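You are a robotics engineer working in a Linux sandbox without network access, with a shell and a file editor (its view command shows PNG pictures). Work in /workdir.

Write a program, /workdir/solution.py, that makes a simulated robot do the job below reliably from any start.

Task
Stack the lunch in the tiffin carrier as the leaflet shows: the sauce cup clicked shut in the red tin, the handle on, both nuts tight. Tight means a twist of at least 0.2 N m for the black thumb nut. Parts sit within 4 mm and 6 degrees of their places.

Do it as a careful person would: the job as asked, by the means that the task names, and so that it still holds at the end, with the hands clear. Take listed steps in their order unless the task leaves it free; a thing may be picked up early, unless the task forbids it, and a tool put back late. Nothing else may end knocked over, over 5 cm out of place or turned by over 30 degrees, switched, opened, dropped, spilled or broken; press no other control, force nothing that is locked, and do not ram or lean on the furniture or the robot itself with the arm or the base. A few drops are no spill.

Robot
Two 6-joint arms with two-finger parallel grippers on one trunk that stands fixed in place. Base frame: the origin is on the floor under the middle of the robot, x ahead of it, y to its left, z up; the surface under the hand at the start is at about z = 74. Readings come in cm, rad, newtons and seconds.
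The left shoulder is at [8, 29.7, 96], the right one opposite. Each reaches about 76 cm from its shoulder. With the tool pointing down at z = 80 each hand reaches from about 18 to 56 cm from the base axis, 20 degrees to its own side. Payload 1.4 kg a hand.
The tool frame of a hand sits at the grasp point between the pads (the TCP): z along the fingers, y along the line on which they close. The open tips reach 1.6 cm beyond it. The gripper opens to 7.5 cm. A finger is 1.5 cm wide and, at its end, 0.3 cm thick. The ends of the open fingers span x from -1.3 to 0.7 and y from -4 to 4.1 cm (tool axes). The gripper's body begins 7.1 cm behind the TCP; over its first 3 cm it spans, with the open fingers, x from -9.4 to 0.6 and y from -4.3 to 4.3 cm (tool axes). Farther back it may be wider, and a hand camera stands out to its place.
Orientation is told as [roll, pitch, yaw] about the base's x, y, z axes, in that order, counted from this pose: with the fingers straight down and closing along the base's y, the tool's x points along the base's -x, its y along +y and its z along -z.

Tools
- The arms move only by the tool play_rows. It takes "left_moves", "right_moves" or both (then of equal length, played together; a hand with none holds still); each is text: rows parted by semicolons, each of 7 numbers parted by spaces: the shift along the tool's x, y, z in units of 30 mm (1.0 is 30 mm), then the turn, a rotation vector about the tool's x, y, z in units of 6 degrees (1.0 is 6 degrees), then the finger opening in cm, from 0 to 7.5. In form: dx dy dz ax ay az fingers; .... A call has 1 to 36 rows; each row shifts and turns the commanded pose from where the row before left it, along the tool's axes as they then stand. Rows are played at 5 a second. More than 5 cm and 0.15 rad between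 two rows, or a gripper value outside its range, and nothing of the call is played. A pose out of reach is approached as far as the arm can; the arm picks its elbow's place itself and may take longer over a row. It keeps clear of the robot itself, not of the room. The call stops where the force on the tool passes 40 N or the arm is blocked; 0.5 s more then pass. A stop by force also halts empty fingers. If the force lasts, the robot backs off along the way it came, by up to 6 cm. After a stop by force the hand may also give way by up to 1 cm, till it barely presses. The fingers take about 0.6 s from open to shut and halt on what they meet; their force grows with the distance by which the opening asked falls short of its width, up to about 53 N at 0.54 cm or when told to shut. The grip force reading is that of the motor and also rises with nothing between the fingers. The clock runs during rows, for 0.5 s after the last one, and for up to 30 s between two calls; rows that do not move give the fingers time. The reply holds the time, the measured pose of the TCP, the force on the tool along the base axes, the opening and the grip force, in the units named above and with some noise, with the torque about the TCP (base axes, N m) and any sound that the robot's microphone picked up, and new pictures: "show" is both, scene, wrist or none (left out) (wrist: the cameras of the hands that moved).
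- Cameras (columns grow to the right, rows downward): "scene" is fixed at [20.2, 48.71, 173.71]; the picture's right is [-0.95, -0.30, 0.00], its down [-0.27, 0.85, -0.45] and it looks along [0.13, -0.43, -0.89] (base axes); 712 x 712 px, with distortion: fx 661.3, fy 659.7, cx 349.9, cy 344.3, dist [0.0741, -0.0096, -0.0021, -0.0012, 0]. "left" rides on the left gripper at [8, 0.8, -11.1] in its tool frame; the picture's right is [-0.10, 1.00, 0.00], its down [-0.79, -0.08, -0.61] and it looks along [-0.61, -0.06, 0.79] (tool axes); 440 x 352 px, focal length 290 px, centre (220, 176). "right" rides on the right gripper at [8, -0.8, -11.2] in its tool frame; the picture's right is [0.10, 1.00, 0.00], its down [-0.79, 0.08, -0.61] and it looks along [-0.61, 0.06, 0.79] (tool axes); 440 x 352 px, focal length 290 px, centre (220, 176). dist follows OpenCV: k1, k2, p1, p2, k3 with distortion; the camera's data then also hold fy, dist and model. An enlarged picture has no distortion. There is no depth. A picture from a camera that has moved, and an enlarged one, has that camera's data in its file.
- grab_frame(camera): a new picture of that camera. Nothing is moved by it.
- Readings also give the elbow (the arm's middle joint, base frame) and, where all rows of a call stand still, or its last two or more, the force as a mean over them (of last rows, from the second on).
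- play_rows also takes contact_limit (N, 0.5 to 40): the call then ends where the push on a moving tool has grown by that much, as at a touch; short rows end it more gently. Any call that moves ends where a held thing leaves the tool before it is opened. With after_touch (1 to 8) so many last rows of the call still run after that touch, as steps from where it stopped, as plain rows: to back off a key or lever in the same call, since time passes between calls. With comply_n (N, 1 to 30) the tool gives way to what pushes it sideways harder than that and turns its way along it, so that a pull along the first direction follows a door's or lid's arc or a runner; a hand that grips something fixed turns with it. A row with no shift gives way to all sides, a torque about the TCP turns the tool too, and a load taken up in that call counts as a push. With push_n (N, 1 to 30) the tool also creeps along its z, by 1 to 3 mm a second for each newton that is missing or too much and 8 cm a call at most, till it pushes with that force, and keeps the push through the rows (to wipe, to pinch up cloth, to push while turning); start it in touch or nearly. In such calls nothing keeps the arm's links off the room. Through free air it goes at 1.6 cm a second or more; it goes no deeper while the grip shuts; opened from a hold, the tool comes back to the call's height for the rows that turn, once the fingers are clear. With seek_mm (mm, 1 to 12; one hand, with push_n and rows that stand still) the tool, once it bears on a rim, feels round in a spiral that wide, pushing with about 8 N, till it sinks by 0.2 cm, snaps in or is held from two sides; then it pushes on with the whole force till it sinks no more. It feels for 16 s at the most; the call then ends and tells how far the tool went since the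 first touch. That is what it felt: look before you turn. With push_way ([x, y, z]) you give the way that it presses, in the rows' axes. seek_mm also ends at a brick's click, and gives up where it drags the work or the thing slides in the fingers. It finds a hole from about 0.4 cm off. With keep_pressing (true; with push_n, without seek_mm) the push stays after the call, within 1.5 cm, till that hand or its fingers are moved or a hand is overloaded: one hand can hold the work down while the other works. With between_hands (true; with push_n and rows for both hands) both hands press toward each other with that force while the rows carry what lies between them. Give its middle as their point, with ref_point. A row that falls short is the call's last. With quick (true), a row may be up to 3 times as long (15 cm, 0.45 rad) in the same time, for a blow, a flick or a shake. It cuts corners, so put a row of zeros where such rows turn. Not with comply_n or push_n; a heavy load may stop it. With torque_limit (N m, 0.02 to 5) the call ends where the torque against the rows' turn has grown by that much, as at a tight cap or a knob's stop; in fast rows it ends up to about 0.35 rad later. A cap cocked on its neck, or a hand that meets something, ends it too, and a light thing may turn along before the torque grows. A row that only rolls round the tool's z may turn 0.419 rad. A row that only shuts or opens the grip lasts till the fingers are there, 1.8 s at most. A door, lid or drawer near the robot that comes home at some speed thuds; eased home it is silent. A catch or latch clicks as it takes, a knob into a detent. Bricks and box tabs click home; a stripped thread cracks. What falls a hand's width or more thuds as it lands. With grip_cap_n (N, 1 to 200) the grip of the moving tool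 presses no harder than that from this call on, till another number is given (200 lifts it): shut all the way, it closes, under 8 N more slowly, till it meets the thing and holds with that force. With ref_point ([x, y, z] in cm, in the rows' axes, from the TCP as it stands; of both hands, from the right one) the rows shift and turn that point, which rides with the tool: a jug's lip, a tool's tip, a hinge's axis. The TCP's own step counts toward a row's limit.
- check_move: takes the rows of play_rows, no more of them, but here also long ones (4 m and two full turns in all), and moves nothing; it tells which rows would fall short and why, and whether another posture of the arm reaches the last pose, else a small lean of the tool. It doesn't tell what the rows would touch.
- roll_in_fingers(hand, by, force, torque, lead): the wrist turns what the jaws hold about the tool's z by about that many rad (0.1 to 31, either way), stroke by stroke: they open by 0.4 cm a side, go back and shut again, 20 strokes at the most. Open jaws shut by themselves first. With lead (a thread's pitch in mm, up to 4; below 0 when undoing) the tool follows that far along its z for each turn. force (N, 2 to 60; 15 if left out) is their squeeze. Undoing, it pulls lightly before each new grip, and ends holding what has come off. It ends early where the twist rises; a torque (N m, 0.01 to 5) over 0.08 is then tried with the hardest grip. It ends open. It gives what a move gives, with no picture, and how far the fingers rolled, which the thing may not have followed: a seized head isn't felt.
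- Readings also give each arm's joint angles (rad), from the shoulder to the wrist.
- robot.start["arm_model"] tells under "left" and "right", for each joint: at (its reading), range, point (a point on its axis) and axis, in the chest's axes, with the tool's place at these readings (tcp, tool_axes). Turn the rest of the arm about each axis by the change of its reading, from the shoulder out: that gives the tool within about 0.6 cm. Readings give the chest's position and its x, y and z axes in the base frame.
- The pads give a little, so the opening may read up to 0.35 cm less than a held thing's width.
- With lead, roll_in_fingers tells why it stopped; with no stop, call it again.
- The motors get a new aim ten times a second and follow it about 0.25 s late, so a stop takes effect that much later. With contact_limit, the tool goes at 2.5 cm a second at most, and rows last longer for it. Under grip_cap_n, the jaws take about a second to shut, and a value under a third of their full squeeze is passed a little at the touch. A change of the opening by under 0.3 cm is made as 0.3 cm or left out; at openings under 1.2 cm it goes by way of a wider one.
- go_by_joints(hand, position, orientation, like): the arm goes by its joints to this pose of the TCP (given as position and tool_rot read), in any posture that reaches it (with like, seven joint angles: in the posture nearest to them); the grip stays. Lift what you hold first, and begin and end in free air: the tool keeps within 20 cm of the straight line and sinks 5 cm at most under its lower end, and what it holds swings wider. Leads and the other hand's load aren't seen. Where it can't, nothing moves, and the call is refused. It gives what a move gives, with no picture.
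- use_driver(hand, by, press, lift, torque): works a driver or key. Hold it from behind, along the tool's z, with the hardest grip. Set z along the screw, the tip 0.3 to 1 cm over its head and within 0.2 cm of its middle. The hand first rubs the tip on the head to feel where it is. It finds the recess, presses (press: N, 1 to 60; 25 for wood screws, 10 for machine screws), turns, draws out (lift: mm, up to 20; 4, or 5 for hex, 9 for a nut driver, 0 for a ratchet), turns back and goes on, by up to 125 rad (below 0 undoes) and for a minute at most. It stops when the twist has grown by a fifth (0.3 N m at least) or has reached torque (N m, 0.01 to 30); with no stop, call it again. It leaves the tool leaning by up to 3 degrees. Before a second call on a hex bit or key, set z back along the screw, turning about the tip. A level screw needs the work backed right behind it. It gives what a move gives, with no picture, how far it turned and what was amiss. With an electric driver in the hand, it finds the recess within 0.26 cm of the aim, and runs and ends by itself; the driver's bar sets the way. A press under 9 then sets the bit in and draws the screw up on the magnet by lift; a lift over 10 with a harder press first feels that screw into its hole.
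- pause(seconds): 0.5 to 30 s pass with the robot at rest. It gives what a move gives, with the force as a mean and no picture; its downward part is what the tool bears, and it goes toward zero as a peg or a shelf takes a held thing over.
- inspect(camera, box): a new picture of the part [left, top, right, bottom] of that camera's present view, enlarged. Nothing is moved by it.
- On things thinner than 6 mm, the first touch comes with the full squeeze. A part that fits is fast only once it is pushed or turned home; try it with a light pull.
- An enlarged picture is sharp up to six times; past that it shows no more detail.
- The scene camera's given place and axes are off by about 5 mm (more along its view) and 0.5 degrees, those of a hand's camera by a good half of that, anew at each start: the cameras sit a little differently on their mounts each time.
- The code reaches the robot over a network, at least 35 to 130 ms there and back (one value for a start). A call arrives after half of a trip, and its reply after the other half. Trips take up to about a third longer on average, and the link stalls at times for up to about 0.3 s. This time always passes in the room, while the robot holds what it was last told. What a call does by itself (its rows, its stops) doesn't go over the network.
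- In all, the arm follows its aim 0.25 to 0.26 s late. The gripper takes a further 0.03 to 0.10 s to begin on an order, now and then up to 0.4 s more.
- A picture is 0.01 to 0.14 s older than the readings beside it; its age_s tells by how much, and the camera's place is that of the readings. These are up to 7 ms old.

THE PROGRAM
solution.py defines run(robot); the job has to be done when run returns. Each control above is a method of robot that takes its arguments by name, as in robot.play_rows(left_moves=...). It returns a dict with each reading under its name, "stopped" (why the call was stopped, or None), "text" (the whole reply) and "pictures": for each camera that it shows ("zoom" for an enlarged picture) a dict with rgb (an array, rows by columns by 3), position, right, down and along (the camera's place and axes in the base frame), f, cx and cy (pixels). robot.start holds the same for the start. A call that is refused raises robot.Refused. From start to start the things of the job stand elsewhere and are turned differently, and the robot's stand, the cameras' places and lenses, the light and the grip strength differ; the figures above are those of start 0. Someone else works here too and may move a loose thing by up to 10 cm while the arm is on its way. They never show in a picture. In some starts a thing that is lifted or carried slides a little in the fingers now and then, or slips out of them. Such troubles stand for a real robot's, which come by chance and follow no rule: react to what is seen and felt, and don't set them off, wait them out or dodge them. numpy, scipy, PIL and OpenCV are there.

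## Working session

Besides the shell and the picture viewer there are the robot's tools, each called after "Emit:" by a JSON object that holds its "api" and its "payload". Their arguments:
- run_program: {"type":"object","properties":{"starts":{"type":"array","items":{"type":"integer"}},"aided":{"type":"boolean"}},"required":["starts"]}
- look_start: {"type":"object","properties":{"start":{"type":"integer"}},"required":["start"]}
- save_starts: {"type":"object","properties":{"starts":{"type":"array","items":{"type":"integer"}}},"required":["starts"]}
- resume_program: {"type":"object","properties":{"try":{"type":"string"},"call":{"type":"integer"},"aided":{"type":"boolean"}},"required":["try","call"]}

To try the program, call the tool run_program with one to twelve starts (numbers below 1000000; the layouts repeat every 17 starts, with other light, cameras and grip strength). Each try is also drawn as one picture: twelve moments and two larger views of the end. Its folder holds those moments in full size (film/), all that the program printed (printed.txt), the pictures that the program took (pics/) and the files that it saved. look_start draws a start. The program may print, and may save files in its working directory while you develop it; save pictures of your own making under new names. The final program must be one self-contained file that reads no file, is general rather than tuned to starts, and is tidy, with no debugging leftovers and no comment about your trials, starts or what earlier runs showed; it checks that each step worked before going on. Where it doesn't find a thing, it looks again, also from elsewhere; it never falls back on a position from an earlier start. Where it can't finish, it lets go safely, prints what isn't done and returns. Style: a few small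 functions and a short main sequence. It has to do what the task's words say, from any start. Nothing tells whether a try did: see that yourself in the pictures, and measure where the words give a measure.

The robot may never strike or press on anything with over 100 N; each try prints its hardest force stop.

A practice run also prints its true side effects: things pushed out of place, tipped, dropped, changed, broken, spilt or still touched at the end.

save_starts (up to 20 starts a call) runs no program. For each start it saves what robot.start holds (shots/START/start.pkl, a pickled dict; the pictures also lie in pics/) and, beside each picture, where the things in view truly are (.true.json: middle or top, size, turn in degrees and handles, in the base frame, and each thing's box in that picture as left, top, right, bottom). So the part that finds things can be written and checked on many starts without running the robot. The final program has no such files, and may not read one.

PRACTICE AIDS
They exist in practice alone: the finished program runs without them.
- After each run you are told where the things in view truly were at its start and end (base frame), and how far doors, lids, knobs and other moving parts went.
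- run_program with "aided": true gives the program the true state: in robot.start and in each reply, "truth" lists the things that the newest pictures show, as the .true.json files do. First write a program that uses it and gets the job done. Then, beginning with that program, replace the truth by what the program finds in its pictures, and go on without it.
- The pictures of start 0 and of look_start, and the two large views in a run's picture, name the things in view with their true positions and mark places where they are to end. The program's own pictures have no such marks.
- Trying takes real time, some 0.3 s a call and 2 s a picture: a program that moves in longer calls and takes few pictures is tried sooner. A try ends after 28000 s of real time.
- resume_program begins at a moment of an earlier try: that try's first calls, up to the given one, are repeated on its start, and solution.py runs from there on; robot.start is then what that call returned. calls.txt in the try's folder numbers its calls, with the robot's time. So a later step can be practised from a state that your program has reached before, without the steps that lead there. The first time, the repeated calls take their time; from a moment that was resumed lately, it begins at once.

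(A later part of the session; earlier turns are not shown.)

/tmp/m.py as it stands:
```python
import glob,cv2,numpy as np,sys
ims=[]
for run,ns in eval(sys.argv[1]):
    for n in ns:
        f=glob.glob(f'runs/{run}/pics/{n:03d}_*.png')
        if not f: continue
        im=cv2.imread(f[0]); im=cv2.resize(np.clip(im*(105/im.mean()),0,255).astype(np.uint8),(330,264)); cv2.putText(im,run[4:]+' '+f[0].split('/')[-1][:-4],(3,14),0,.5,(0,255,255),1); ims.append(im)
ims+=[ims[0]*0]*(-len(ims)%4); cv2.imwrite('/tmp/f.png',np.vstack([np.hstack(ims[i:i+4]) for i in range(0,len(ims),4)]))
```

View /tmp/f.png

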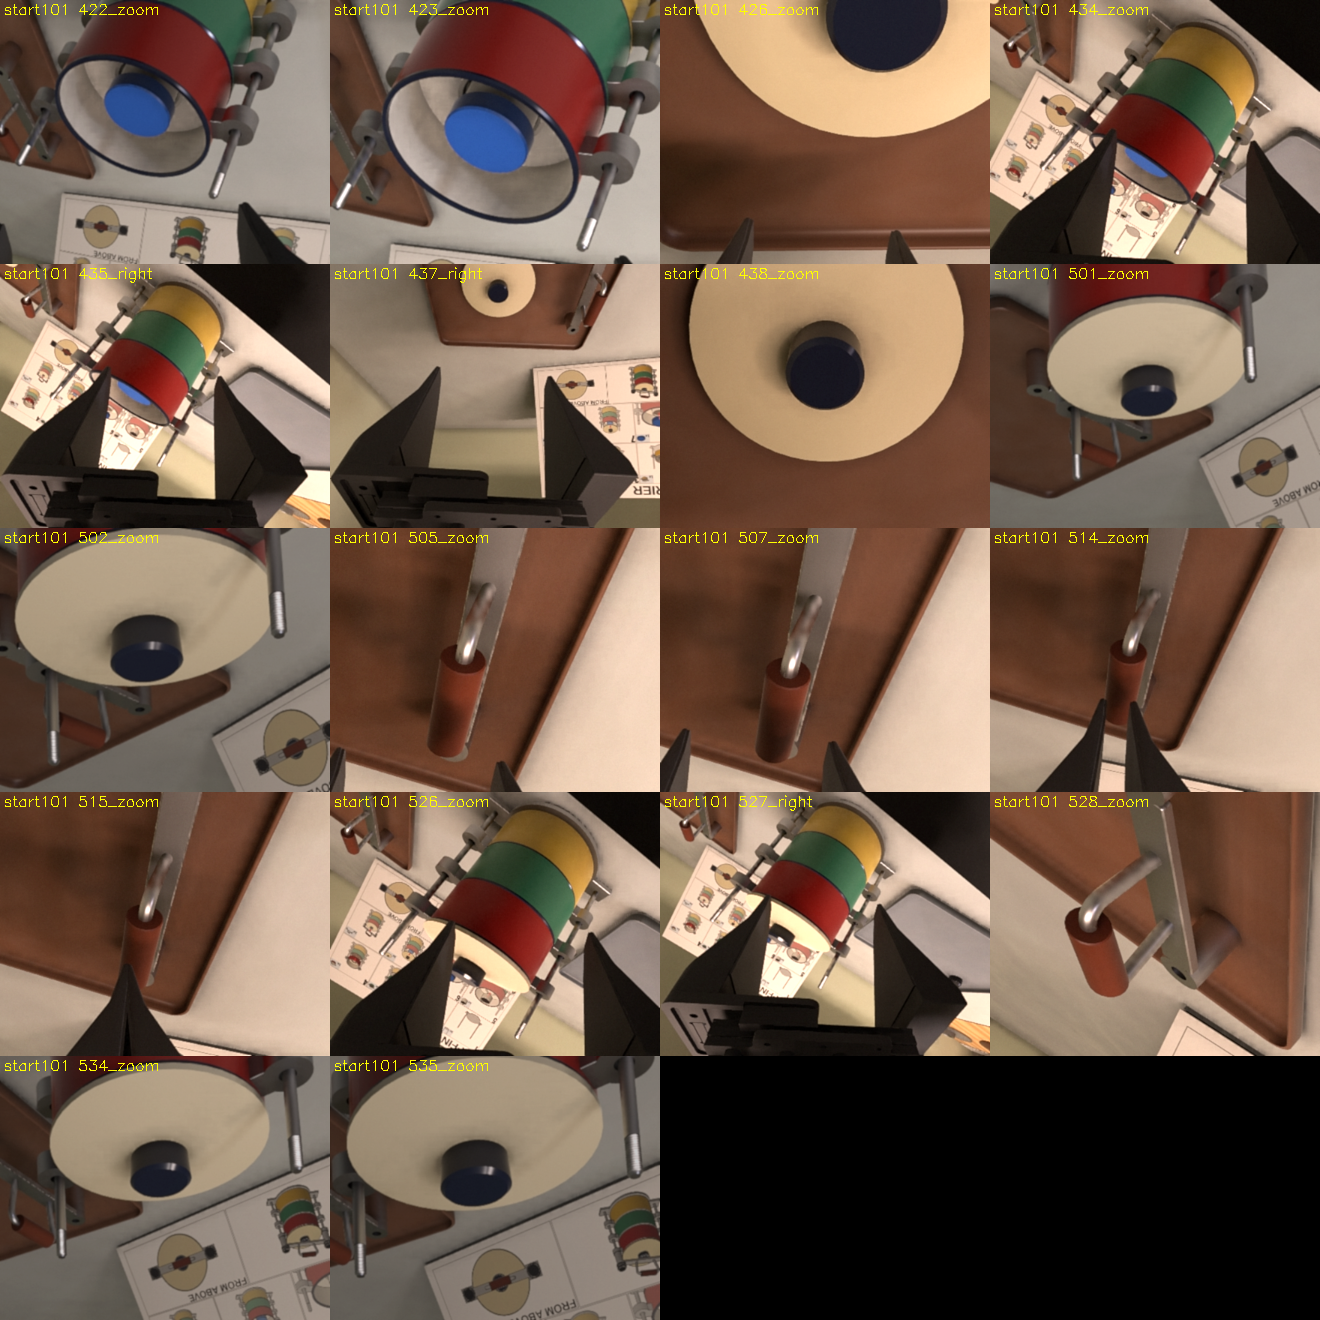

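Emit:
{"api": "run_program", "payload": {"starts": [113,114,115,116,117,5021,17342,48813,123457,271828,314159,777001]}}

```text
start 113: the program ran to its end; ended at 2174 s after 1001 calls; force stops 0; side effects: none; picture: runs/039_start113/film.png
truly, at the start (base frame, cm): tiffin frame middle [45.3, -14.9, 83.6], turned -60.0 degrees; yellow rice tin middle [43.0, 10.1, 76.9], turned -90.0 degrees; green adobo tin middle [57.0, 10.0, 76.9], turned -90.0 degrees; red sauce tin middle [39.0, -52.9, 76.9], turned 157.0 degrees; sauce cup middle [41.1, 23.6, 75.8], turned 90.0 degrees; tiffin lid middle [54.7, -54.5, 75.9], turned 76.0 degrees; carrying handle middle [51.4, -38.3, 78.5], turned -14.0 degrees; sauce cup lid middle [49.1, 23.5, 74.9], turned 90.0 degrees; black thumb nut middle [57.3, 26.8, 75.2], turned 174.0 degrees; black thumb nut middle [60.0, 22.5, 75.2], turned 122.0 degrees; brown tray middle [49.0, -48.0, 75.0], turned -104.0 degrees
truly, at the end (base frame, cm): tiffin frame middle [38.7, -12.2, 83.6], turned -64.0 degrees; yellow rice tin middle [38.7, -12.2, 77.1], turned -65.0 degrees; green adobo tin middle [38.6, -12.3, 81.7], turned -64.0 degrees; red sauce tin middle [38.7, -12.2, 86.3], turned -65.0 degrees; tiffin lid middle [38.6, -12.2, 89.7], turned 70.0 degrees; carrying handle middle [38.7, -12.2, 92.5], turned -65.0 degrees; black thumb nut middle [41.8, -18.5, 92.7], turned -117.0 degrees; black thumb nut middle [35.6, -5.9, 92.7], turned -11.0 degrees; brown tray middle [49.0, -48.0, 75.0], turned -104.0 degrees
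Trouble: stopped in row 5 (right hand): the held thing left the tool; the commanded pose is now the measured one

start 114: the program ran to its end; ended at 2143 s after 962 calls; force stops 0; side effects: none; picture: runs/039_start114/film.png
truly, at the start (base frame, cm): tiffin frame middle [46.3, -2.8, 83.6], turned 39.0 degrees; yellow rice tin middle [36.3, 24.3, 76.9], turned -87.0 degrees; green adobo tin middle [50.2, 24.9, 76.9], turned -87.0 degrees; red sauce tin middle [39.9, -39.5, 76.9], turned -86.0 degrees; sauce cup middle [33.7, 37.7, 75.8], turned 93.0 degrees; tiffin lid middle [53.9, -39.6, 75.9], turned 94.0 degrees; carrying handle middle [46.0, -25.1, 78.5], turned 4.0 degrees; sauce cup lid middle [41.7, 38.1, 74.9], turned 93.0 degrees; black thumb nut middle [47.5, 38.3, 75.2], turned 93.0 degrees; black thumb nut middle [55.0, 40.9, 75.2], turned -151.0 degrees; grey tray middle [43.1, 28.6, 74.7], turned -87.0 degrees; brown tray middle [46.6, -35.1, 75.0], turned -86.0 degrees
truly, at the end (base frame, cm): tiffin frame middle [35.5, 0.2, 83.6], turned 83.0 degrees; yellow rice tin middle [35.5, 0.1, 77.1], turned -97.0 degrees; green adobo tin middle [35.4, 0.1, 81.7], turned -97.0 degrees; red sauce tin middle [35.5, 0.1, 86.3], turned 83.0 degrees; sauce cup middle [35.6, 0.1, 85.9], turned 160.0 degrees; tiffin lid middle [35.6, 0.1, 89.7], turned 145.0 degrees; carrying handle middle [35.5, 0.3, 92.5], turned 83.0 degrees; black thumb nut middle [36.4, 7.1, 92.7], turned 22.0 degrees; black thumb nut middle [34.6, -6.7, 92.7], turned 101.0 degrees; brown tray middle [46.6, -35.1, 75.0], turned -86.0 degrees; grey tray middle [43.1, 28.6, 74.7], turned -87.0 degrees
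Trouble: the cup is not where it was
Trouble: the cap is not where it was

start 115: the program ran to its end; ended at 1993 s after 934 calls; force stops 0; side effects: none; picture: runs/039_start115/film.png
truly, at the start (base frame, cm): tiffin frame middle [44.3, -15.5, 83.6], turned 114.0 degrees; yellow rice tin middle [35.4, 10.5, 76.9], turned -88.0 degrees; green adobo tin middle [49.4, 11.1, 76.9], turned -88.0 degrees; red sauce tin middle [36.3, -49.2, 76.9], turned -91.0 degrees; sauce cup middle [33.1, 26.4, 75.8], turned 156.0 degrees; tiffin lid middle [50.3, -50.5, 75.9], turned 89.0 degrees; carrying handle middle [43.6, -35.4, 78.5], turned -1.0 degrees; sauce cup lid middle [40.9, 24.3, 74.9], turned 92.0 degrees; black thumb nut middle [46.7, 24.5, 75.2], turned 92.0 degrees; black thumb nut middle [52.2, 24.7, 75.2], turned 92.0 degrees; brown tray middle [43.4, -45.4, 75.0], turned -91.0 degrees; grey tray middle [42.3, 14.8, 74.7], turned -88.0 degrees
truly, at the end (base frame, cm): tiffin frame middle [32.9, -10.2, 83.6], turned 118.0 degrees; yellow rice tin middle [32.9, -10.2, 77.1], turned -62.0 degrees; green adobo tin middle [32.8, -10.2, 81.7], turned -62.0 degrees; red sauce tin middle [32.9, -10.1, 86.3], turned 118.0 degrees; tiffin lid middle [32.8, -10.1, 89.7], turned 147.0 degrees; carrying handle middle [32.9, -10.2, 92.5], turned -61.0 degrees; black thumb nut middle [29.6, -4.0, 92.7], turned -51.0 degrees; black thumb nut middle [36.2, -16.3, 92.7], turned -17.0 degrees; brown tray middle [43.4, -45.4, 75.0], turned -91.0 degrees

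start 116: the program ran to its end; ended at 2300 s after 1008 calls; force stops 0; side effects: none; picture: runs/039_start116/film.png
truly, at the start (base frame, cm): tiffin frame middle [55.3, -8.7, 83.6], turned -42.0 degrees; yellow rice tin middle [40.5, 19.4, 76.9], turned -93.0 degrees; green adobo tin middle [54.4, 18.5, 76.9], turned -93.0 degrees; red sauce tin middle [40.9, -40.7, 76.9], turned -101.0 degrees; sauce cup middle [39.3, 33.0, 75.8], turned 87.0 degrees; tiffin lid middle [55.2, -42.8, 75.9], turned 15.0 degrees; carrying handle middle [50.4, -28.2, 78.5], turned -11.0 degrees; sauce cup lid middle [47.3, 32.5, 74.9], turned 87.0 degrees; black thumb nut middle [53.0, 32.1, 75.2], turned 87.0 degrees; brown tray middle [48.6, -38.1, 75.0], turned -101.0 degrees; grey tray middle [47.7, 22.9, 74.7], turned -93.0 degrees
truly, at the end (base frame, cm): tiffin frame middle [36.8, -11.2, 83.6], turned -56.0 degrees; yellow rice tin middle [36.8, -11.2, 77.1], turned -57.0 degrees; green adobo tin middle [36.9, -11.2, 81.7], turned -56.0 degrees; red sauce tin middle [36.8, -11.1, 86.3], turned -57.0 degrees; sauce cup middle [36.9, -11.2, 85.9], turned 120.0 degrees; tiffin lid middle [36.7, -11.1, 89.7], turned 35.0 degrees; carrying handle middle [36.8, -11.2, 92.5], turned -57.0 degrees; sauce cup lid middle [36.9, -11.2, 87.1], turned -16.0 degrees; black thumb nut middle [32.9, -5.4, 92.7], turned 1.0 degrees; black thumb nut middle [40.7, -17.0, 92.7], turned -59.0 degrees; brown tray middle [48.6, -38.1, 75.0], turned -101.0 degrees
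Trouble: the cup is not where it was
Trouble: stopped in row 5 (right hand): the held thing left the tool; the commanded pose is now the measured one

start 117: the program ran to its end; ended at 2119 s after 928 calls; force stops 0; side effects: none; picture: runs/039_start117/film.png
truly, at the start (base frame, cm): tiffin frame middle [29.2, -8.0, 83.6], turned 115.0 degrees; yellow rice tin middle [28.5, 19.8, 76.9], turned -94.0 degrees; green adobo tin middle [41.7, 19.8, 76.9], turned -87.0 degrees; red sauce tin middle [25.3, -42.2, 76.9], turned -90.0 degrees; sauce cup middle [25.8, 33.2, 75.8], turned 102.0 degrees; tiffin lid middle [40.6, -37.8, 75.9], turned -110.0 degrees; carrying handle middle [32.4, -28.2, 78.5], turned 0.0 degrees; sauce cup lid middle [33.1, 32.9, 74.9], turned 93.0 degrees; black thumb nut middle [38.9, 33.1, 75.2], turned 93.0 degrees; black thumb nut middle [47.0, 34.5, 75.2], turned -69.0 degrees; brown tray middle [32.3, -38.2, 75.0], turned -90.0 degrees; grey tray middle [34.6, 23.4, 74.7], turned -87.0 degrees
truly, at the end (base frame, cm): tiffin frame middle [32.5, -4.0, 83.6], turned 110.0 degrees; yellow rice tin middle [32.4, -4.0, 77.1], turned -70.0 degrees; green adobo tin middle [32.5, -3.9, 81.7], turned -70.0 degrees; red sauce tin middle [32.4, -3.9, 86.3], turned 110.0 degrees; tiffin lid middle [32.5, -3.9, 89.7], turned -61.0 degrees; carrying handle middle [32.4, -3.9, 92.5], turned -70.0 degrees; black thumb nut middle [30.1, 2.6, 92.7], turned -59.0 degrees; black thumb nut middle [34.9, -10.6, 92.7], turned -145.0 degrees; brown tray middle [32.4, -38.2, 75.0], turned -90.0 degrees; grey tray middle [34.6, 23.4, 74.7], turned -87.0 degrees
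Trouble: stopped in row 9 (right hand): the held thing left the tool; the commanded pose is now the measured one

start 5021: the program ran to its end; ended at 1800 s after 796 calls; force stops 0; side effects: none; picture: runs/039_start5021/film.png
truly, at the start (base frame, cm): tiffin frame middle [48.9, -1.0, 83.6], turned 66.0 degrees; yellow rice tin middle [40.0, 23.5, 76.9], turned -90.0 degrees; green adobo tin middle [54.0, 23.6, 76.9], turned -90.0 degrees; red sauce tin middle [41.8, -37.6, 76.9], turned -94.0 degrees; sauce cup middle [38.0, 37.0, 75.8], turned 90.0 degrees; tiffin lid middle [55.7, -39.5, 75.9], turned 86.0 degrees; carrying handle middle [49.7, -24.1, 78.5], turned -4.0 degrees; sauce cup lid middle [46.0, 37.0, 74.9], turned 90.0 degrees; black thumb nut middle [51.8, 37.1, 75.2], turned 90.0 degrees; black thumb nut middle [57.3, 37.1, 75.2], turned 90.0 degrees; grey tray middle [47.0, 27.5, 74.7], turned -90.0 degrees; brown tray middle [49.0, -34.1, 75.0], turned -94.0 degrees
truly, at the end (base frame, cm): tiffin frame middle [38.3, 0.5, 83.6], turned 82.0 degrees; yellow rice tin middle [38.2, 0.5, 77.1], turned -98.0 degrees; green adobo tin middle [38.2, 0.5, 81.7], turned -97.0 degrees; red sauce tin middle [38.2, 0.5, 86.3], turned -98.0 degrees; sauce cup middle [38.2, 0.4, 85.9], turned 128.0 degrees; tiffin lid middle [38.2, 0.5, 89.7], turned 137.0 degrees; carrying handle middle [38.3, 0.6, 92.5], turned 82.0 degrees; black thumb nut middle [37.3, -6.4, 92.7], turned 2.0 degrees; black thumb nut middle [39.2, 7.5, 92.7], turned -57.0 degrees; brown tray middle [49.0, -34.1, 75.0], turned -94.0 degrees; grey tray middle [47.0, 27.5, 74.7], turned -90.0 degrees

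start 17342: the program ran to its end; ended at 2417 s after 1088 calls; force stops 0; side effects: none; picture: runs/039_start17342/film.png
truly, at the start (base frame, cm): tiffin frame middle [47.7, -17.1, 83.6], turned 77.0 degrees; yellow rice tin middle [39.0, 9.2, 76.9], turned -83.0 degrees; green adobo tin middle [52.9, 10.9, 76.9], turned -83.0 degrees; red sauce tin middle [38.0, -51.9, 76.9], turned -87.0 degrees; sauce cup middle [35.3, 22.3, 75.8], turned 97.0 degrees; tiffin lid middle [52.4, -50.6, 75.9], turned 103.0 degrees; carrying handle middle [42.2, -37.6, 78.5], turned 13.0 degrees; sauce cup lid middle [43.3, 23.3, 74.9], turned 97.0 degrees; black thumb nut middle [49.0, 24.0, 75.2], turned 97.0 degrees; black thumb nut middle [55.3, 25.3, 75.2], turned 124.0 degrees; brown tray middle [44.5, -47.3, 75.0], turned -77.0 degrees
truly, at the end (base frame, cm): tiffin frame middle [34.6, -12.0, 83.6], turned 119.0 degrees; yellow rice tin middle [34.6, -12.1, 77.1], turned -61.0 degrees; green adobo tin middle [34.7, -12.0, 81.7], turned -61.0 degrees; red sauce tin middle [34.6, -12.1, 86.3], turned -61.0 degrees; sauce cup middle [34.7, -12.2, 85.9], turned 141.0 degrees; tiffin lid middle [34.6, -12.2, 89.7], turned 163.0 degrees; carrying handle middle [34.6, -12.0, 92.5], turned 119.0 degrees; sauce cup lid middle [34.7, -12.2, 87.1], turned -24.0 degrees; black thumb nut middle [31.2, -5.8, 92.7], turned -48.0 degrees; black thumb nut middle [38.0, -18.1, 92.7], turned -4.0 degrees; brown tray middle [44.5, -47.3, 75.0], turned -77.0 degrees
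Trouble: the yellow tin has slipped
Trouble: the lid does not sit right

start 48813: the program ran to its end; ended at 1883 s after 901 calls; force stops 0; side effects: none; picture: runs/039_start48813/film.png
truly, at the start (base frame, cm): tiffin frame middle [48.9, -1.0, 83.6], turned 66.0 degrees; yellow rice tin middle [40.0, 23.5, 76.9], turned -90.0 degrees; green adobo tin middle [54.0, 23.6, 76.9], turned -90.0 degrees; red sauce tin middle [41.7, -37.6, 76.9], turned -94.0 degrees; sauce cup middle [38.0, 37.0, 75.8], turned 90.0 degrees; tiffin lid middle [55.6, -39.6, 75.9], turned 86.0 degrees; carrying handle middle [49.7, -24.1, 78.5], turned -4.0 degrees; sauce cup lid middle [46.0, 37.0, 74.9], turned 90.0 degrees; black thumb nut middle [51.8, 37.0, 75.2], turned 90.0 degrees; black thumb nut middle [57.3, 37.1, 75.2], turned 90.0 degrees; brown tray middle [49.0, -34.1, 75.0], turned -94.0 degrees; grey tray middle [47.0, 27.5, 74.7], turned -90.0 degrees
truly, at the end (base frame, cm): tiffin frame middle [38.3, 0.5, 83.6], turned 72.0 degrees; yellow rice tin middle [38.4, 0.5, 77.1], turned -109.0 degrees; green adobo tin middle [38.2, 0.5, 81.7], turned -108.0 degrees; red sauce tin middle [38.2, 0.5, 86.3], turned -108.0 degrees; sauce cup middle [38.3, 0.6, 85.9], turned 116.0 degrees; tiffin lid middle [38.3, 0.6, 89.7], turned 128.0 degrees; carrying handle middle [38.3, 0.5, 92.5], turned 72.0 degrees; black thumb nut middle [36.1, -6.2, 92.7], turned -5.0 degrees; black thumb nut middle [40.5, 7.1, 92.7], turned -66.0 degrees; brown tray middle [49.0, -34.1, 75.0], turned -94.0 degrees; grey tray middle [47.0, 27.5, 74.7], turned -90.0 degrees

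start 123457: the program ran to its end; ended at 2397 s after 1028 calls; force stops 0; side effects: none; picture: runs/039_start123457/film.png
truly, at the start (base frame, cm): tiffin frame middle [37.0, -18.9, 83.6], turned 68.0 degrees; yellow rice tin middle [30.4, 5.3, 76.9], turned -88.0 degrees; green adobo tin middle [44.4, 5.8, 76.9], turned -88.0 degrees; red sauce tin middle [31.8, -56.9, 76.9], turned -103.0 degrees; sauce cup middle [27.9, 18.8, 75.8], turned 92.0 degrees; tiffin lid middle [46.2, -57.6, 75.9], turned -171.0 degrees; carrying handle middle [41.7, -44.7, 78.5], turned -13.0 degrees; sauce cup lid middle [35.9, 19.0, 74.9], turned 92.0 degrees; black thumb nut middle [41.7, 19.3, 75.2], turned 92.0 degrees; black thumb nut middle [46.2, 18.1, 75.2], turned -47.0 degrees; grey tray middle [37.2, 9.6, 74.7], turned -88.0 degrees; brown tray middle [39.5, -54.5, 75.0], turned -103.0 degrees
truly, at the end (base frame, cm): tiffin frame middle [33.5, -15.7, 83.6], turned 92.0 degrees; yellow rice tin middle [33.4, -15.9, 77.1], turned -88.0 degrees; green adobo tin middle [33.4, -15.8, 81.7], turned -88.0 degrees; red sauce tin middle [33.5, -15.8, 86.3], turned -89.0 degrees; tiffin lid middle [33.4, -15.8, 89.7], turned -110.0 degrees; carrying handle middle [33.4, -15.7, 92.5], turned 92.0 degrees; sauce cup lid middle [33.4, -15.8, 87.1], turned -12.0 degrees; black thumb nut middle [33.2, -8.7, 92.7], turned -19.0 degrees; black thumb nut middle [33.7, -22.7, 92.7], turned -71.0 degrees; brown tray middle [39.5, -54.5, 75.0], turned -103.0 degrees
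Trouble: the fingers missed the second nut

start 271828: the program ran to its end; ended at 2044 s after 967 calls; force stops 0; side effects: none; picture: runs/039_start271828/film.png
truly, at the start (base frame, cm): tiffin frame middle [29.2, -8.0, 83.6], turned 115.0 degrees; yellow rice tin middle [28.5, 19.8, 76.9], turned -94.0 degrees; green adobo tin middle [41.7, 19.8, 76.9], turned -87.0 degrees; red sauce tin middle [25.3, -42.2, 76.9], turned -90.0 degrees; sauce cup middle [25.8, 33.2, 75.8], turned 102.0 degrees; tiffin lid middle [40.6, -37.8, 75.9], turned -110.0 degrees; carrying handle middle [32.4, -28.2, 78.5], turned 0.0 degrees; sauce cup lid middle [33.1, 32.9, 74.9], turned 93.0 degrees; black thumb nut middle [38.9, 33.1, 75.2], turned 93.0 degrees; black thumb nut middle [47.0, 34.5, 75.2], turned -69.0 degrees; brown tray middle [32.3, -38.2, 75.0], turned -90.0 degrees; grey tray middle [34.6, 23.4, 74.7], turned -87.0 degrees; leaflet middle [67.2, 2.3, 87.3], turned -85.0 degrees
truly, at the end (base frame, cm): tiffin frame middle [33.0, -3.7, 83.6], turned 112.0 degrees; yellow rice tin middle [32.9, -3.6, 77.1], turned -68.0 degrees; green adobo tin middle [32.9, -3.6, 81.7], turned -68.0 degrees; red sauce tin middle [33.1, -3.7, 86.3], turned 112.0 degrees; tiffin lid middle [33.1, -3.8, 89.7], turned -62.0 degrees; carrying handle middle [32.9, -3.7, 92.5], turned -68.0 degrees; black thumb nut middle [30.4, 2.8, 92.7], turned -43.0 degrees; black thumb nut middle [35.6, -10.2, 92.7], turned -162.0 degrees; brown tray middle [32.4, -38.2, 75.0], turned -90.0 degrees; grey tray middle [34.6, 23.4, 74.7], turned -87.0 degrees

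start 314159: the program ran to its end; ended at 1954 s after 880 calls; force stops 0; side effects: none; picture: runs/039_start314159/film.png
truly, at the start (base frame, cm): tiffin frame middle [48.1, -1.5, 83.6], turned -102.0 degrees; yellow rice tin middle [37.9, 23.3, 76.9], turned -81.0 degrees; green adobo tin middle [51.7, 25.5, 76.9], turned -81.0 degrees; red sauce tin middle [38.8, -35.6, 76.9], turned -96.0 degrees; sauce cup middle [35.1, 35.4, 75.8], turned 117.0 degrees; tiffin lid middle [52.7, -37.9, 75.9], turned 84.0 degrees; carrying handle middle [47.2, -22.3, 78.5], turned -6.0 degrees; sauce cup lid middle [41.7, 37.6, 74.9], turned 99.0 degrees; black thumb nut middle [47.4, 38.5, 75.2], turned 99.0 degrees; black thumb nut middle [51.9, 37.6, 75.2], turned 80.0 degrees; brown tray middle [46.2, -32.3, 75.0], turned -96.0 degrees; grey tray middle [44.2, 28.3, 74.7], turned -81.0 degrees
truly, at the end (base frame, cm): tiffin frame middle [34.9, 0.0, 83.6], turned -105.0 degrees; yellow rice tin middle [34.9, 0.0, 77.1], turned -105.0 degrees; green adobo tin middle [34.9, 0.1, 81.7], turned -105.0 degrees; red sauce tin middle [34.9, 0.0, 86.3], turned -105.0 degrees; tiffin lid middle [34.8, 0.0, 89.7], turned 145.0 degrees; carrying handle middle [34.9, 0.1, 92.5], turned 75.0 degrees; black thumb nut middle [33.1, -6.8, 92.7], turned -6.0 degrees; black thumb nut middle [36.7, 6.8, 92.7], turned -23.0 degrees; brown tray middle [46.2, -32.3, 75.0], turned -96.0 degrees; grey tray middle [44.2, 28.3, 74.7], turned -81.0 degrees

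start 777001: the program ran to its end; ended at 1908 s after 889 calls; force stops 0; side effects: none; picture: runs/039_start777001/film.png
truly, at the start (base frame, cm): tiffin frame middle [48.1, -1.5, 83.6], turned -102.0 degrees; yellow rice tin middle [37.9, 23.3, 76.9], turned -81.0 degrees; green adobo tin middle [51.7, 25.5, 76.9], turned -81.0 degrees; red sauce tin middle [38.8, -35.6, 76.9], turned -96.0 degrees; sauce cup middle [35.1, 35.4, 75.8], turned 117.0 degrees; tiffin lid middle [52.7, -37.9, 75.9], turned 84.0 degrees; carrying handle middle [47.2, -22.3, 78.5], turned -6.0 degrees; sauce cup lid middle [41.7, 37.6, 74.9], turned 99.0 degrees; black thumb nut middle [47.4, 38.5, 75.2], turned 99.0 degrees; black thumb nut middle [51.9, 37.6, 75.2], turned 80.0 degrees; grey tray middle [44.2, 28.3, 74.7], turned -81.0 degrees; brown tray middle [46.2, -32.3, 75.0], turned -96.0 degrees
truly, at the end (base frame, cm): tiffin frame middle [33.8, 0.6, 83.6], turned -96.0 degrees; yellow rice tin middle [33.7, 0.6, 77.1], turned -96.0 degrees; green adobo tin middle [33.8, 0.5, 81.7], turned -96.0 degrees; red sauce tin middle [33.8, 0.6, 86.3], turned -96.0 degrees; tiffin lid middle [33.8, 0.7, 89.7], turned 138.0 degrees; carrying handle middle [33.8, 0.5, 92.5], turned 84.0 degrees; black thumb nut middle [34.5, 7.5, 92.7], turned -12.0 degrees; black thumb nut middle [33.1, -6.4, 92.7], turned -11.0 degrees; brown tray middle [46.2, -32.3, 75.0], turned -96.0 degrees; grey tray middle [44.2, 28.3, 74.7], turned -81.0 degrees
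```

```bash
cd /workdir; python3 dev/lastcap.py "dict(zip(['039_start%d'%i for i in (113,114,115,116,117,5021,17342,48813,123457,271828,314159,777001)],[(38.7,-12.2),(35.5,.1),(32.9,-10.1),(36.8,-11.1),(32.4,-3.9),(38.2,.5),(34.6,-12.1),(38.2,.5),(33.5,-15.8),(33.1,-3.7),(34.9,0),(33.8,.6)]))"; for s in 113 114 116 117 17342 123457; do echo $s: $(ls runs/039_start$s/pics | grep png | grep -v zoom | awk -F_ '$1>95' | sed 's/.png//' | tr '\n' ' '); done
```

```text
113: 148_right 154_right 245_left 306_right 469_right 471_right
114: 163_left 169_left 233_left 238_left 299_right 327_left 332_left 369_left
116: 161_left 167_left 216_left 222_left 291_right 320_left 323_left 473_right 475_right
117: 178_left 184_left 249_left 254_left 287_right 289_right 345_right
17342: 140_left 145_left 222_right 227_right 285_right 345_right
123457: 167_right 173_right 233_right 238_right 322_right
```

View /tmp/f.png

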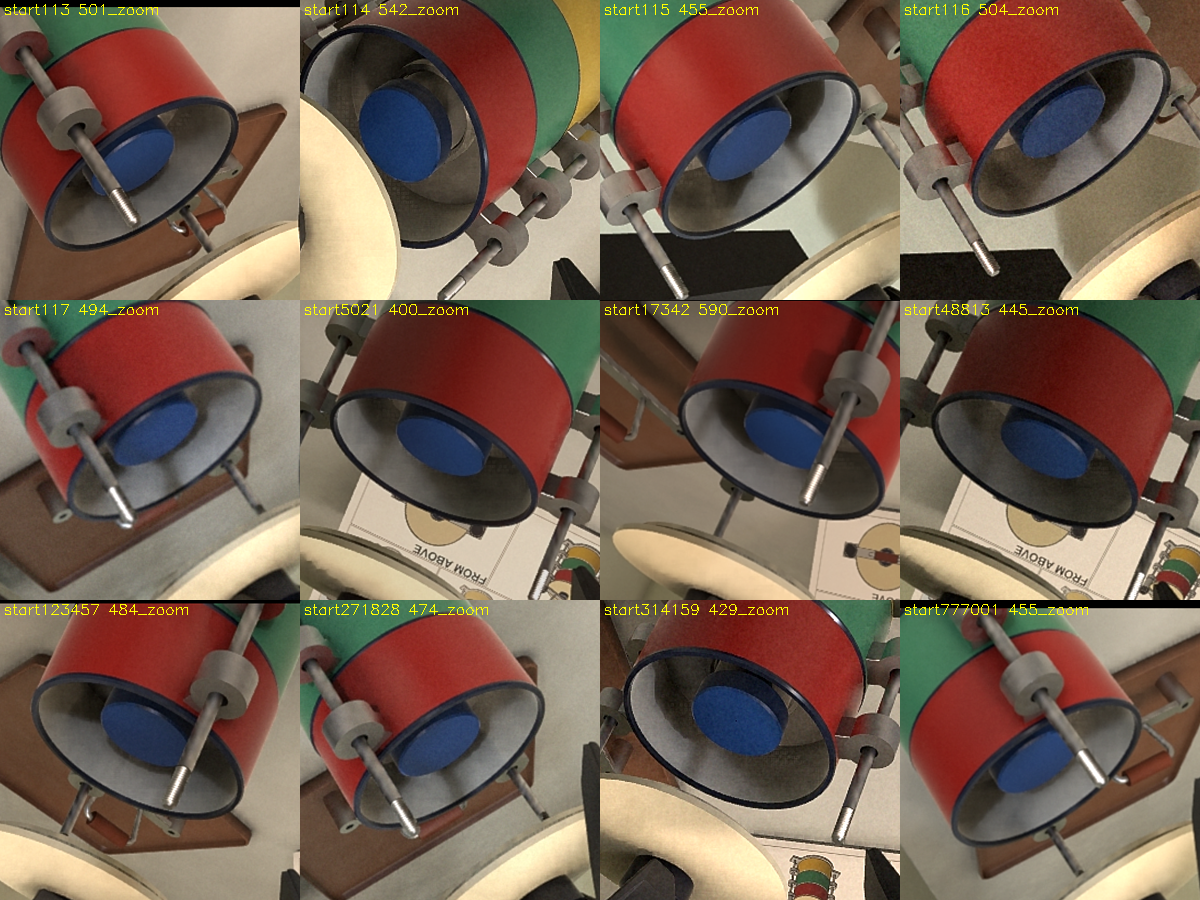

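```bash
cd /workdir; l(){ ls runs/039_start$1/pics | grep png | awk -F_ -v a=$2 -v b=$3 '$1+0>=a && $1+0<=b{printf "%d,",$1}'; }; echo $(l 17342 60 140); python3 /tmp/m.py "[('039_start113',[471,472]),('039_start116',[475,476]),('039_start117',[289,290]),('039_start114',[332,333]),('039_start17342',[$(l 17342 76 125)][:12])]"
```

```text
72,79,80,86,88,98,102,103,105,106,113,114,115,116,120,121,139,140,
```

View /tmp/f.png

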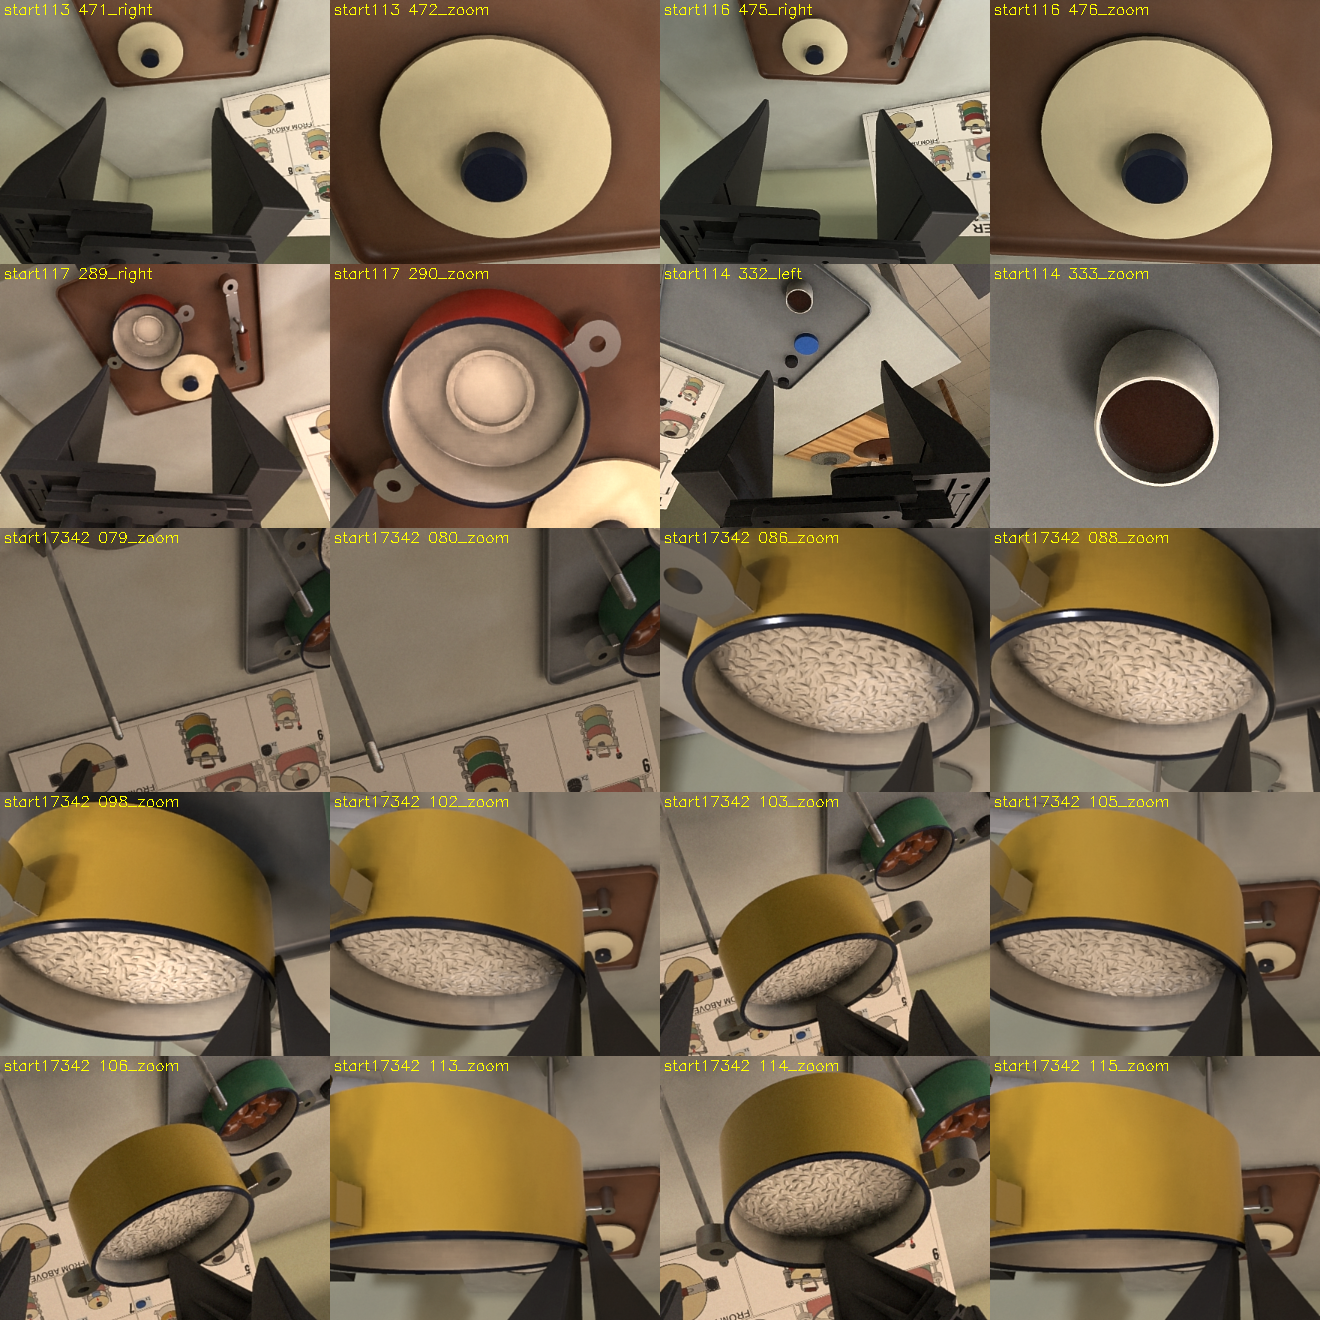

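```bash
cd /workdir; l(){ ls runs/039_start$1/pics | grep png | awk -F_ -v a=$2 -v b=$3 '$1+0>=a && $1+0<=b{printf "%d,",$1}'; }; echo $(l 17342 590 690); echo $(l 123457 600 1200); python3 /tmp/m.py "[('039_start17342',[116,120,121,139]),('039_start17342',[$(l 17342 605 680)][:16])]"
```

```text
590,596,597,603,604,609,610,614,615,622,623,627,629,635,638,639,641,642,648,649,651,652,659,660,663,664,668,669,674,675,679,680,688,689,
1002,1012,1028,1030,1032,1035,1037,1039,1042,1049,1051,1063,1065,1076,1085,603,604,610,611,617,618,623,624,626,627,632,633,636,637,645,647,655,657,670,671,679,681,686,689,690,695,696,699,700,704,705,709,710,715,716,719,720,729,731,743,745,759,766,772,778,786,795,801,810,817,827,836,845,852,861,867,874,883,891,900,913,915,923,925,932,939,945,950,956,962,970,977,983,989,996,
```

View /tmp/f.png

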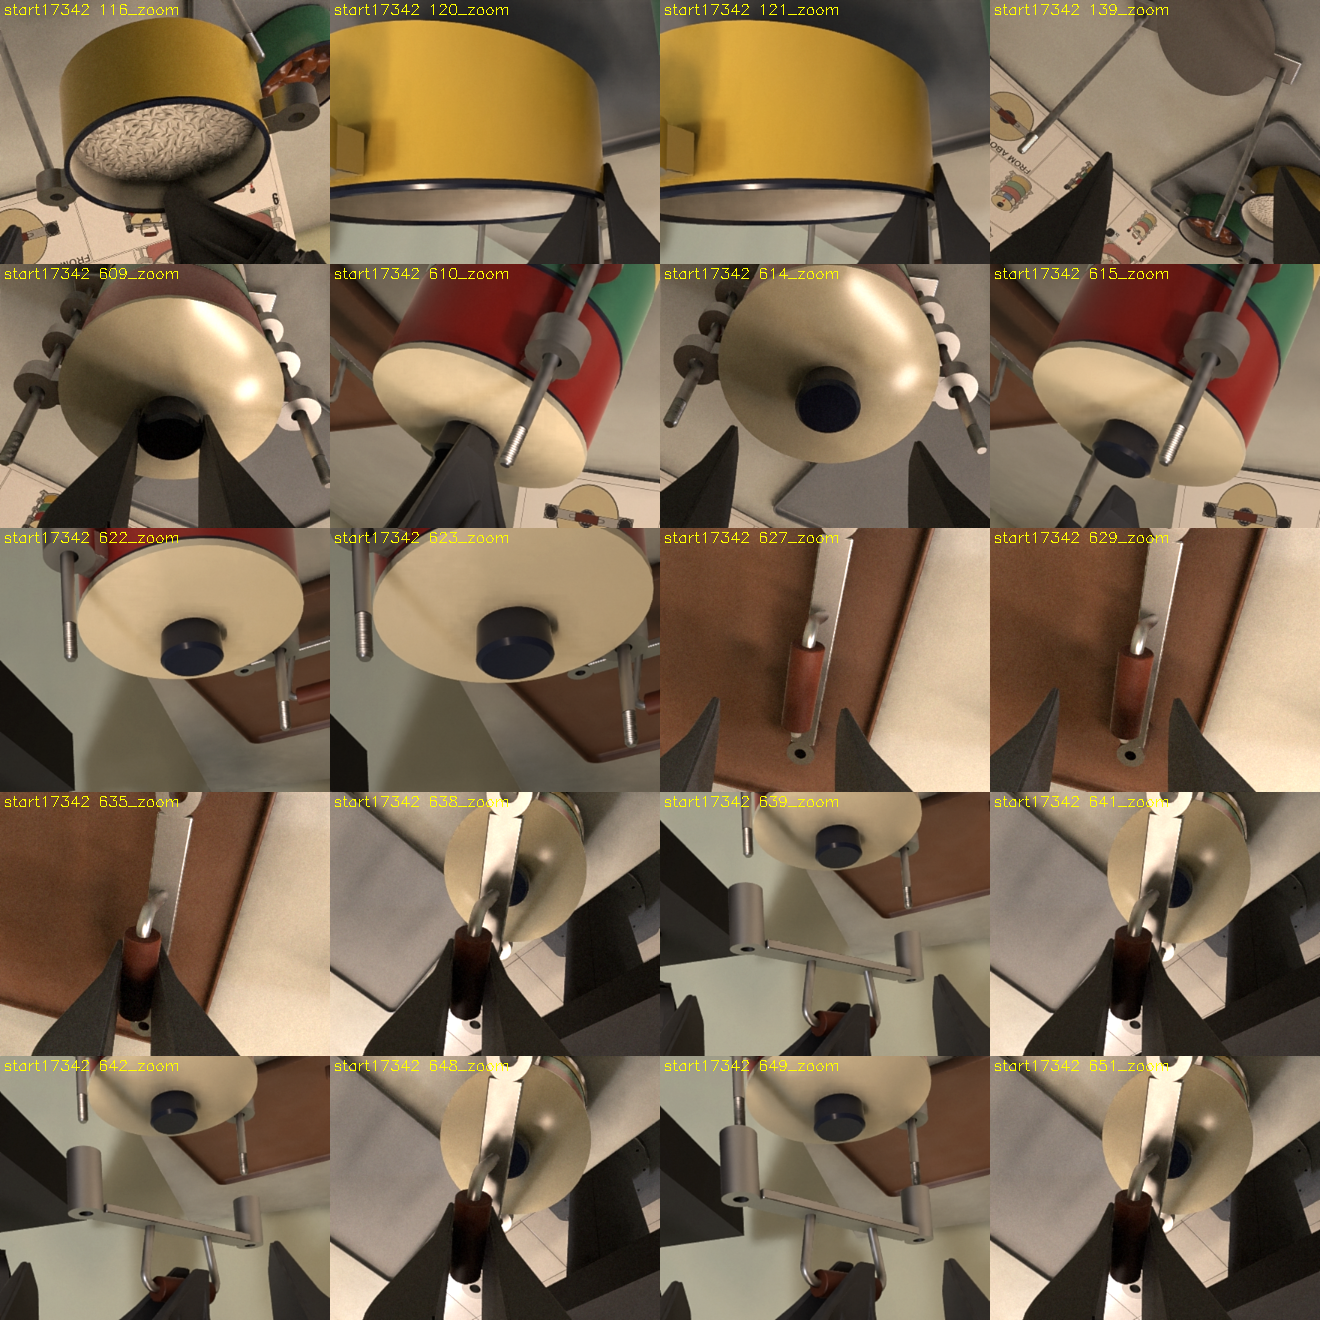

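```bash
cd /workdir; python3 /tmp/m.py "[('039_start123457',[891,900,913,915,923,925,996,1002,1012,1028,1030,1032,1035,1037,1039,1042,1049,1051,1076,1085])]"
```

```text
(no output)
```

View /tmp/f.png

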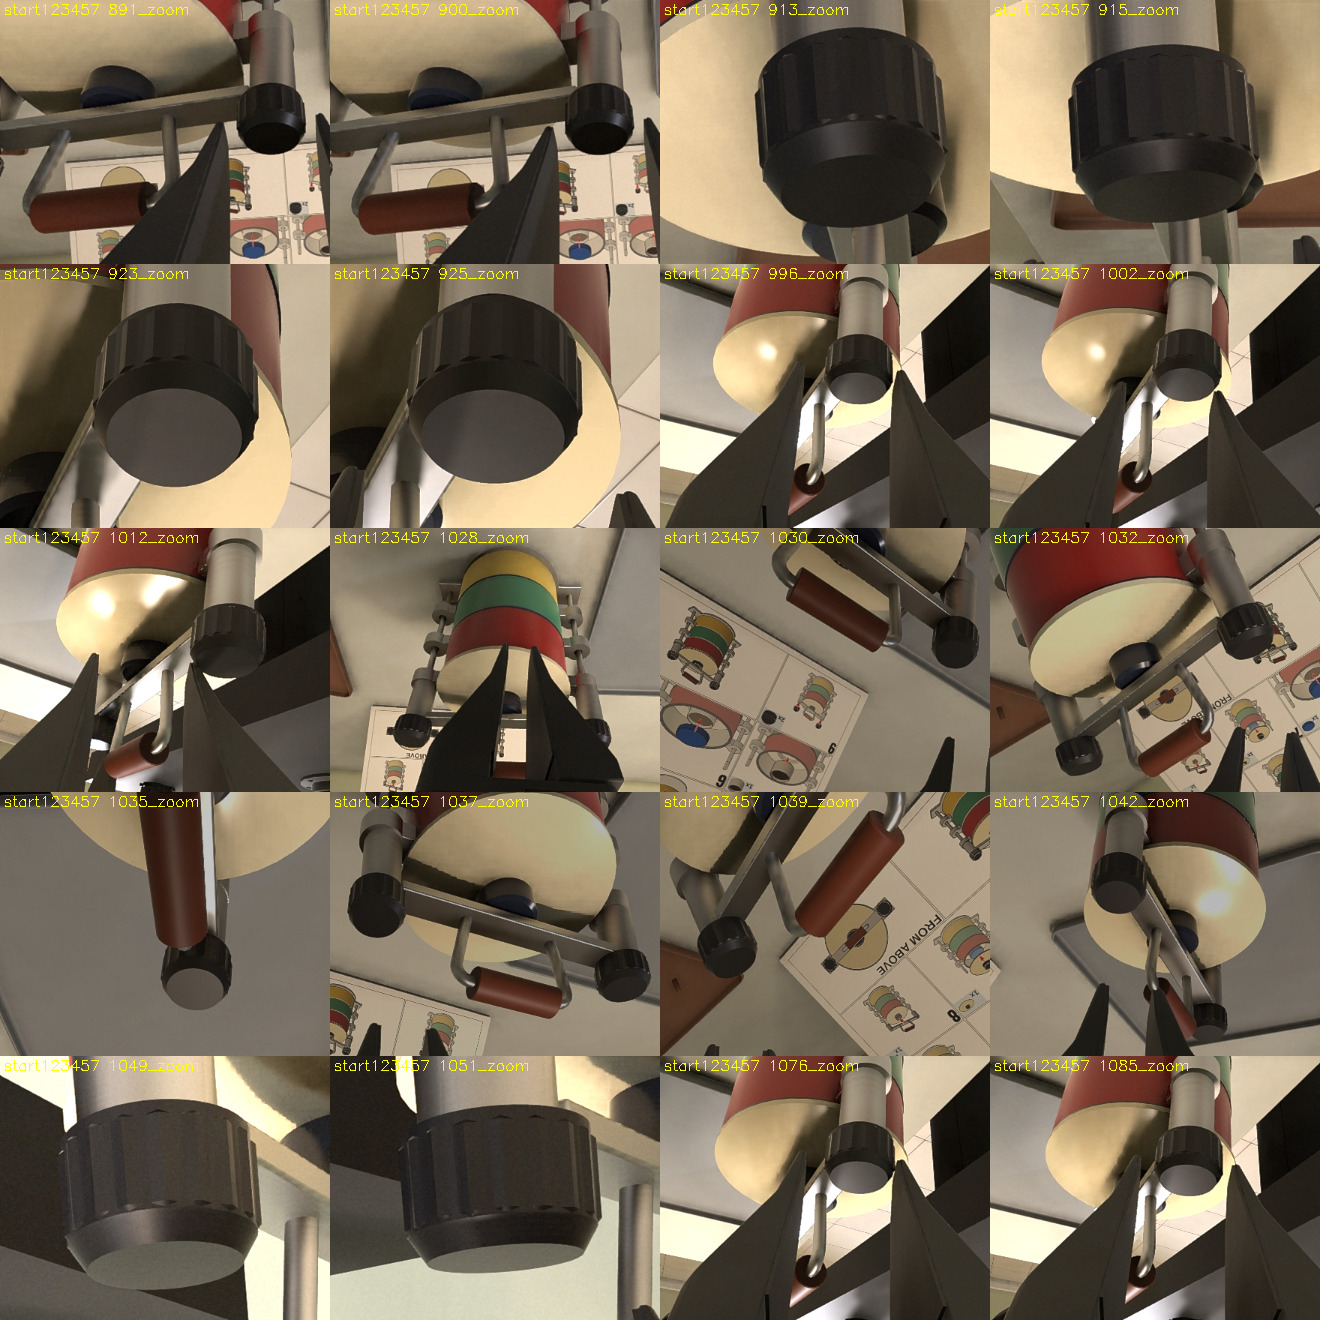

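```bash
cd /workdir; cmp solution.py runs/039_start777001/solution.py && cmp solution.py runs/038_start101/solution.py && echo identical; grep -c "Not done" runs/03[89]_*/printed.txt | grep -v ':0'; grep -n "print(\|open(\|pickle\|truth" solution.py; cat runs/03[89]_*/printed.txt | sed 's/row [0-9]* ([a-z]* hand)//' | sort | uniq -c
```

```text
identical
1723:            print(f'Trouble: {trouble}')
1735:        print('Not done:', step.__name__, *names[:1])
      6 Trouble: stopped in : the held thing left the tool; the commanded pose is now the measured one
      1 Trouble: the cap is not where it was
      3 Trouble: the cup is not where it was
      1 Trouble: the fingers missed the second nut
      1 Trouble: the lid does not sit right
      2 Trouble: the lid is not where it was
      1 Trouble: the yellow tin has slipped
```

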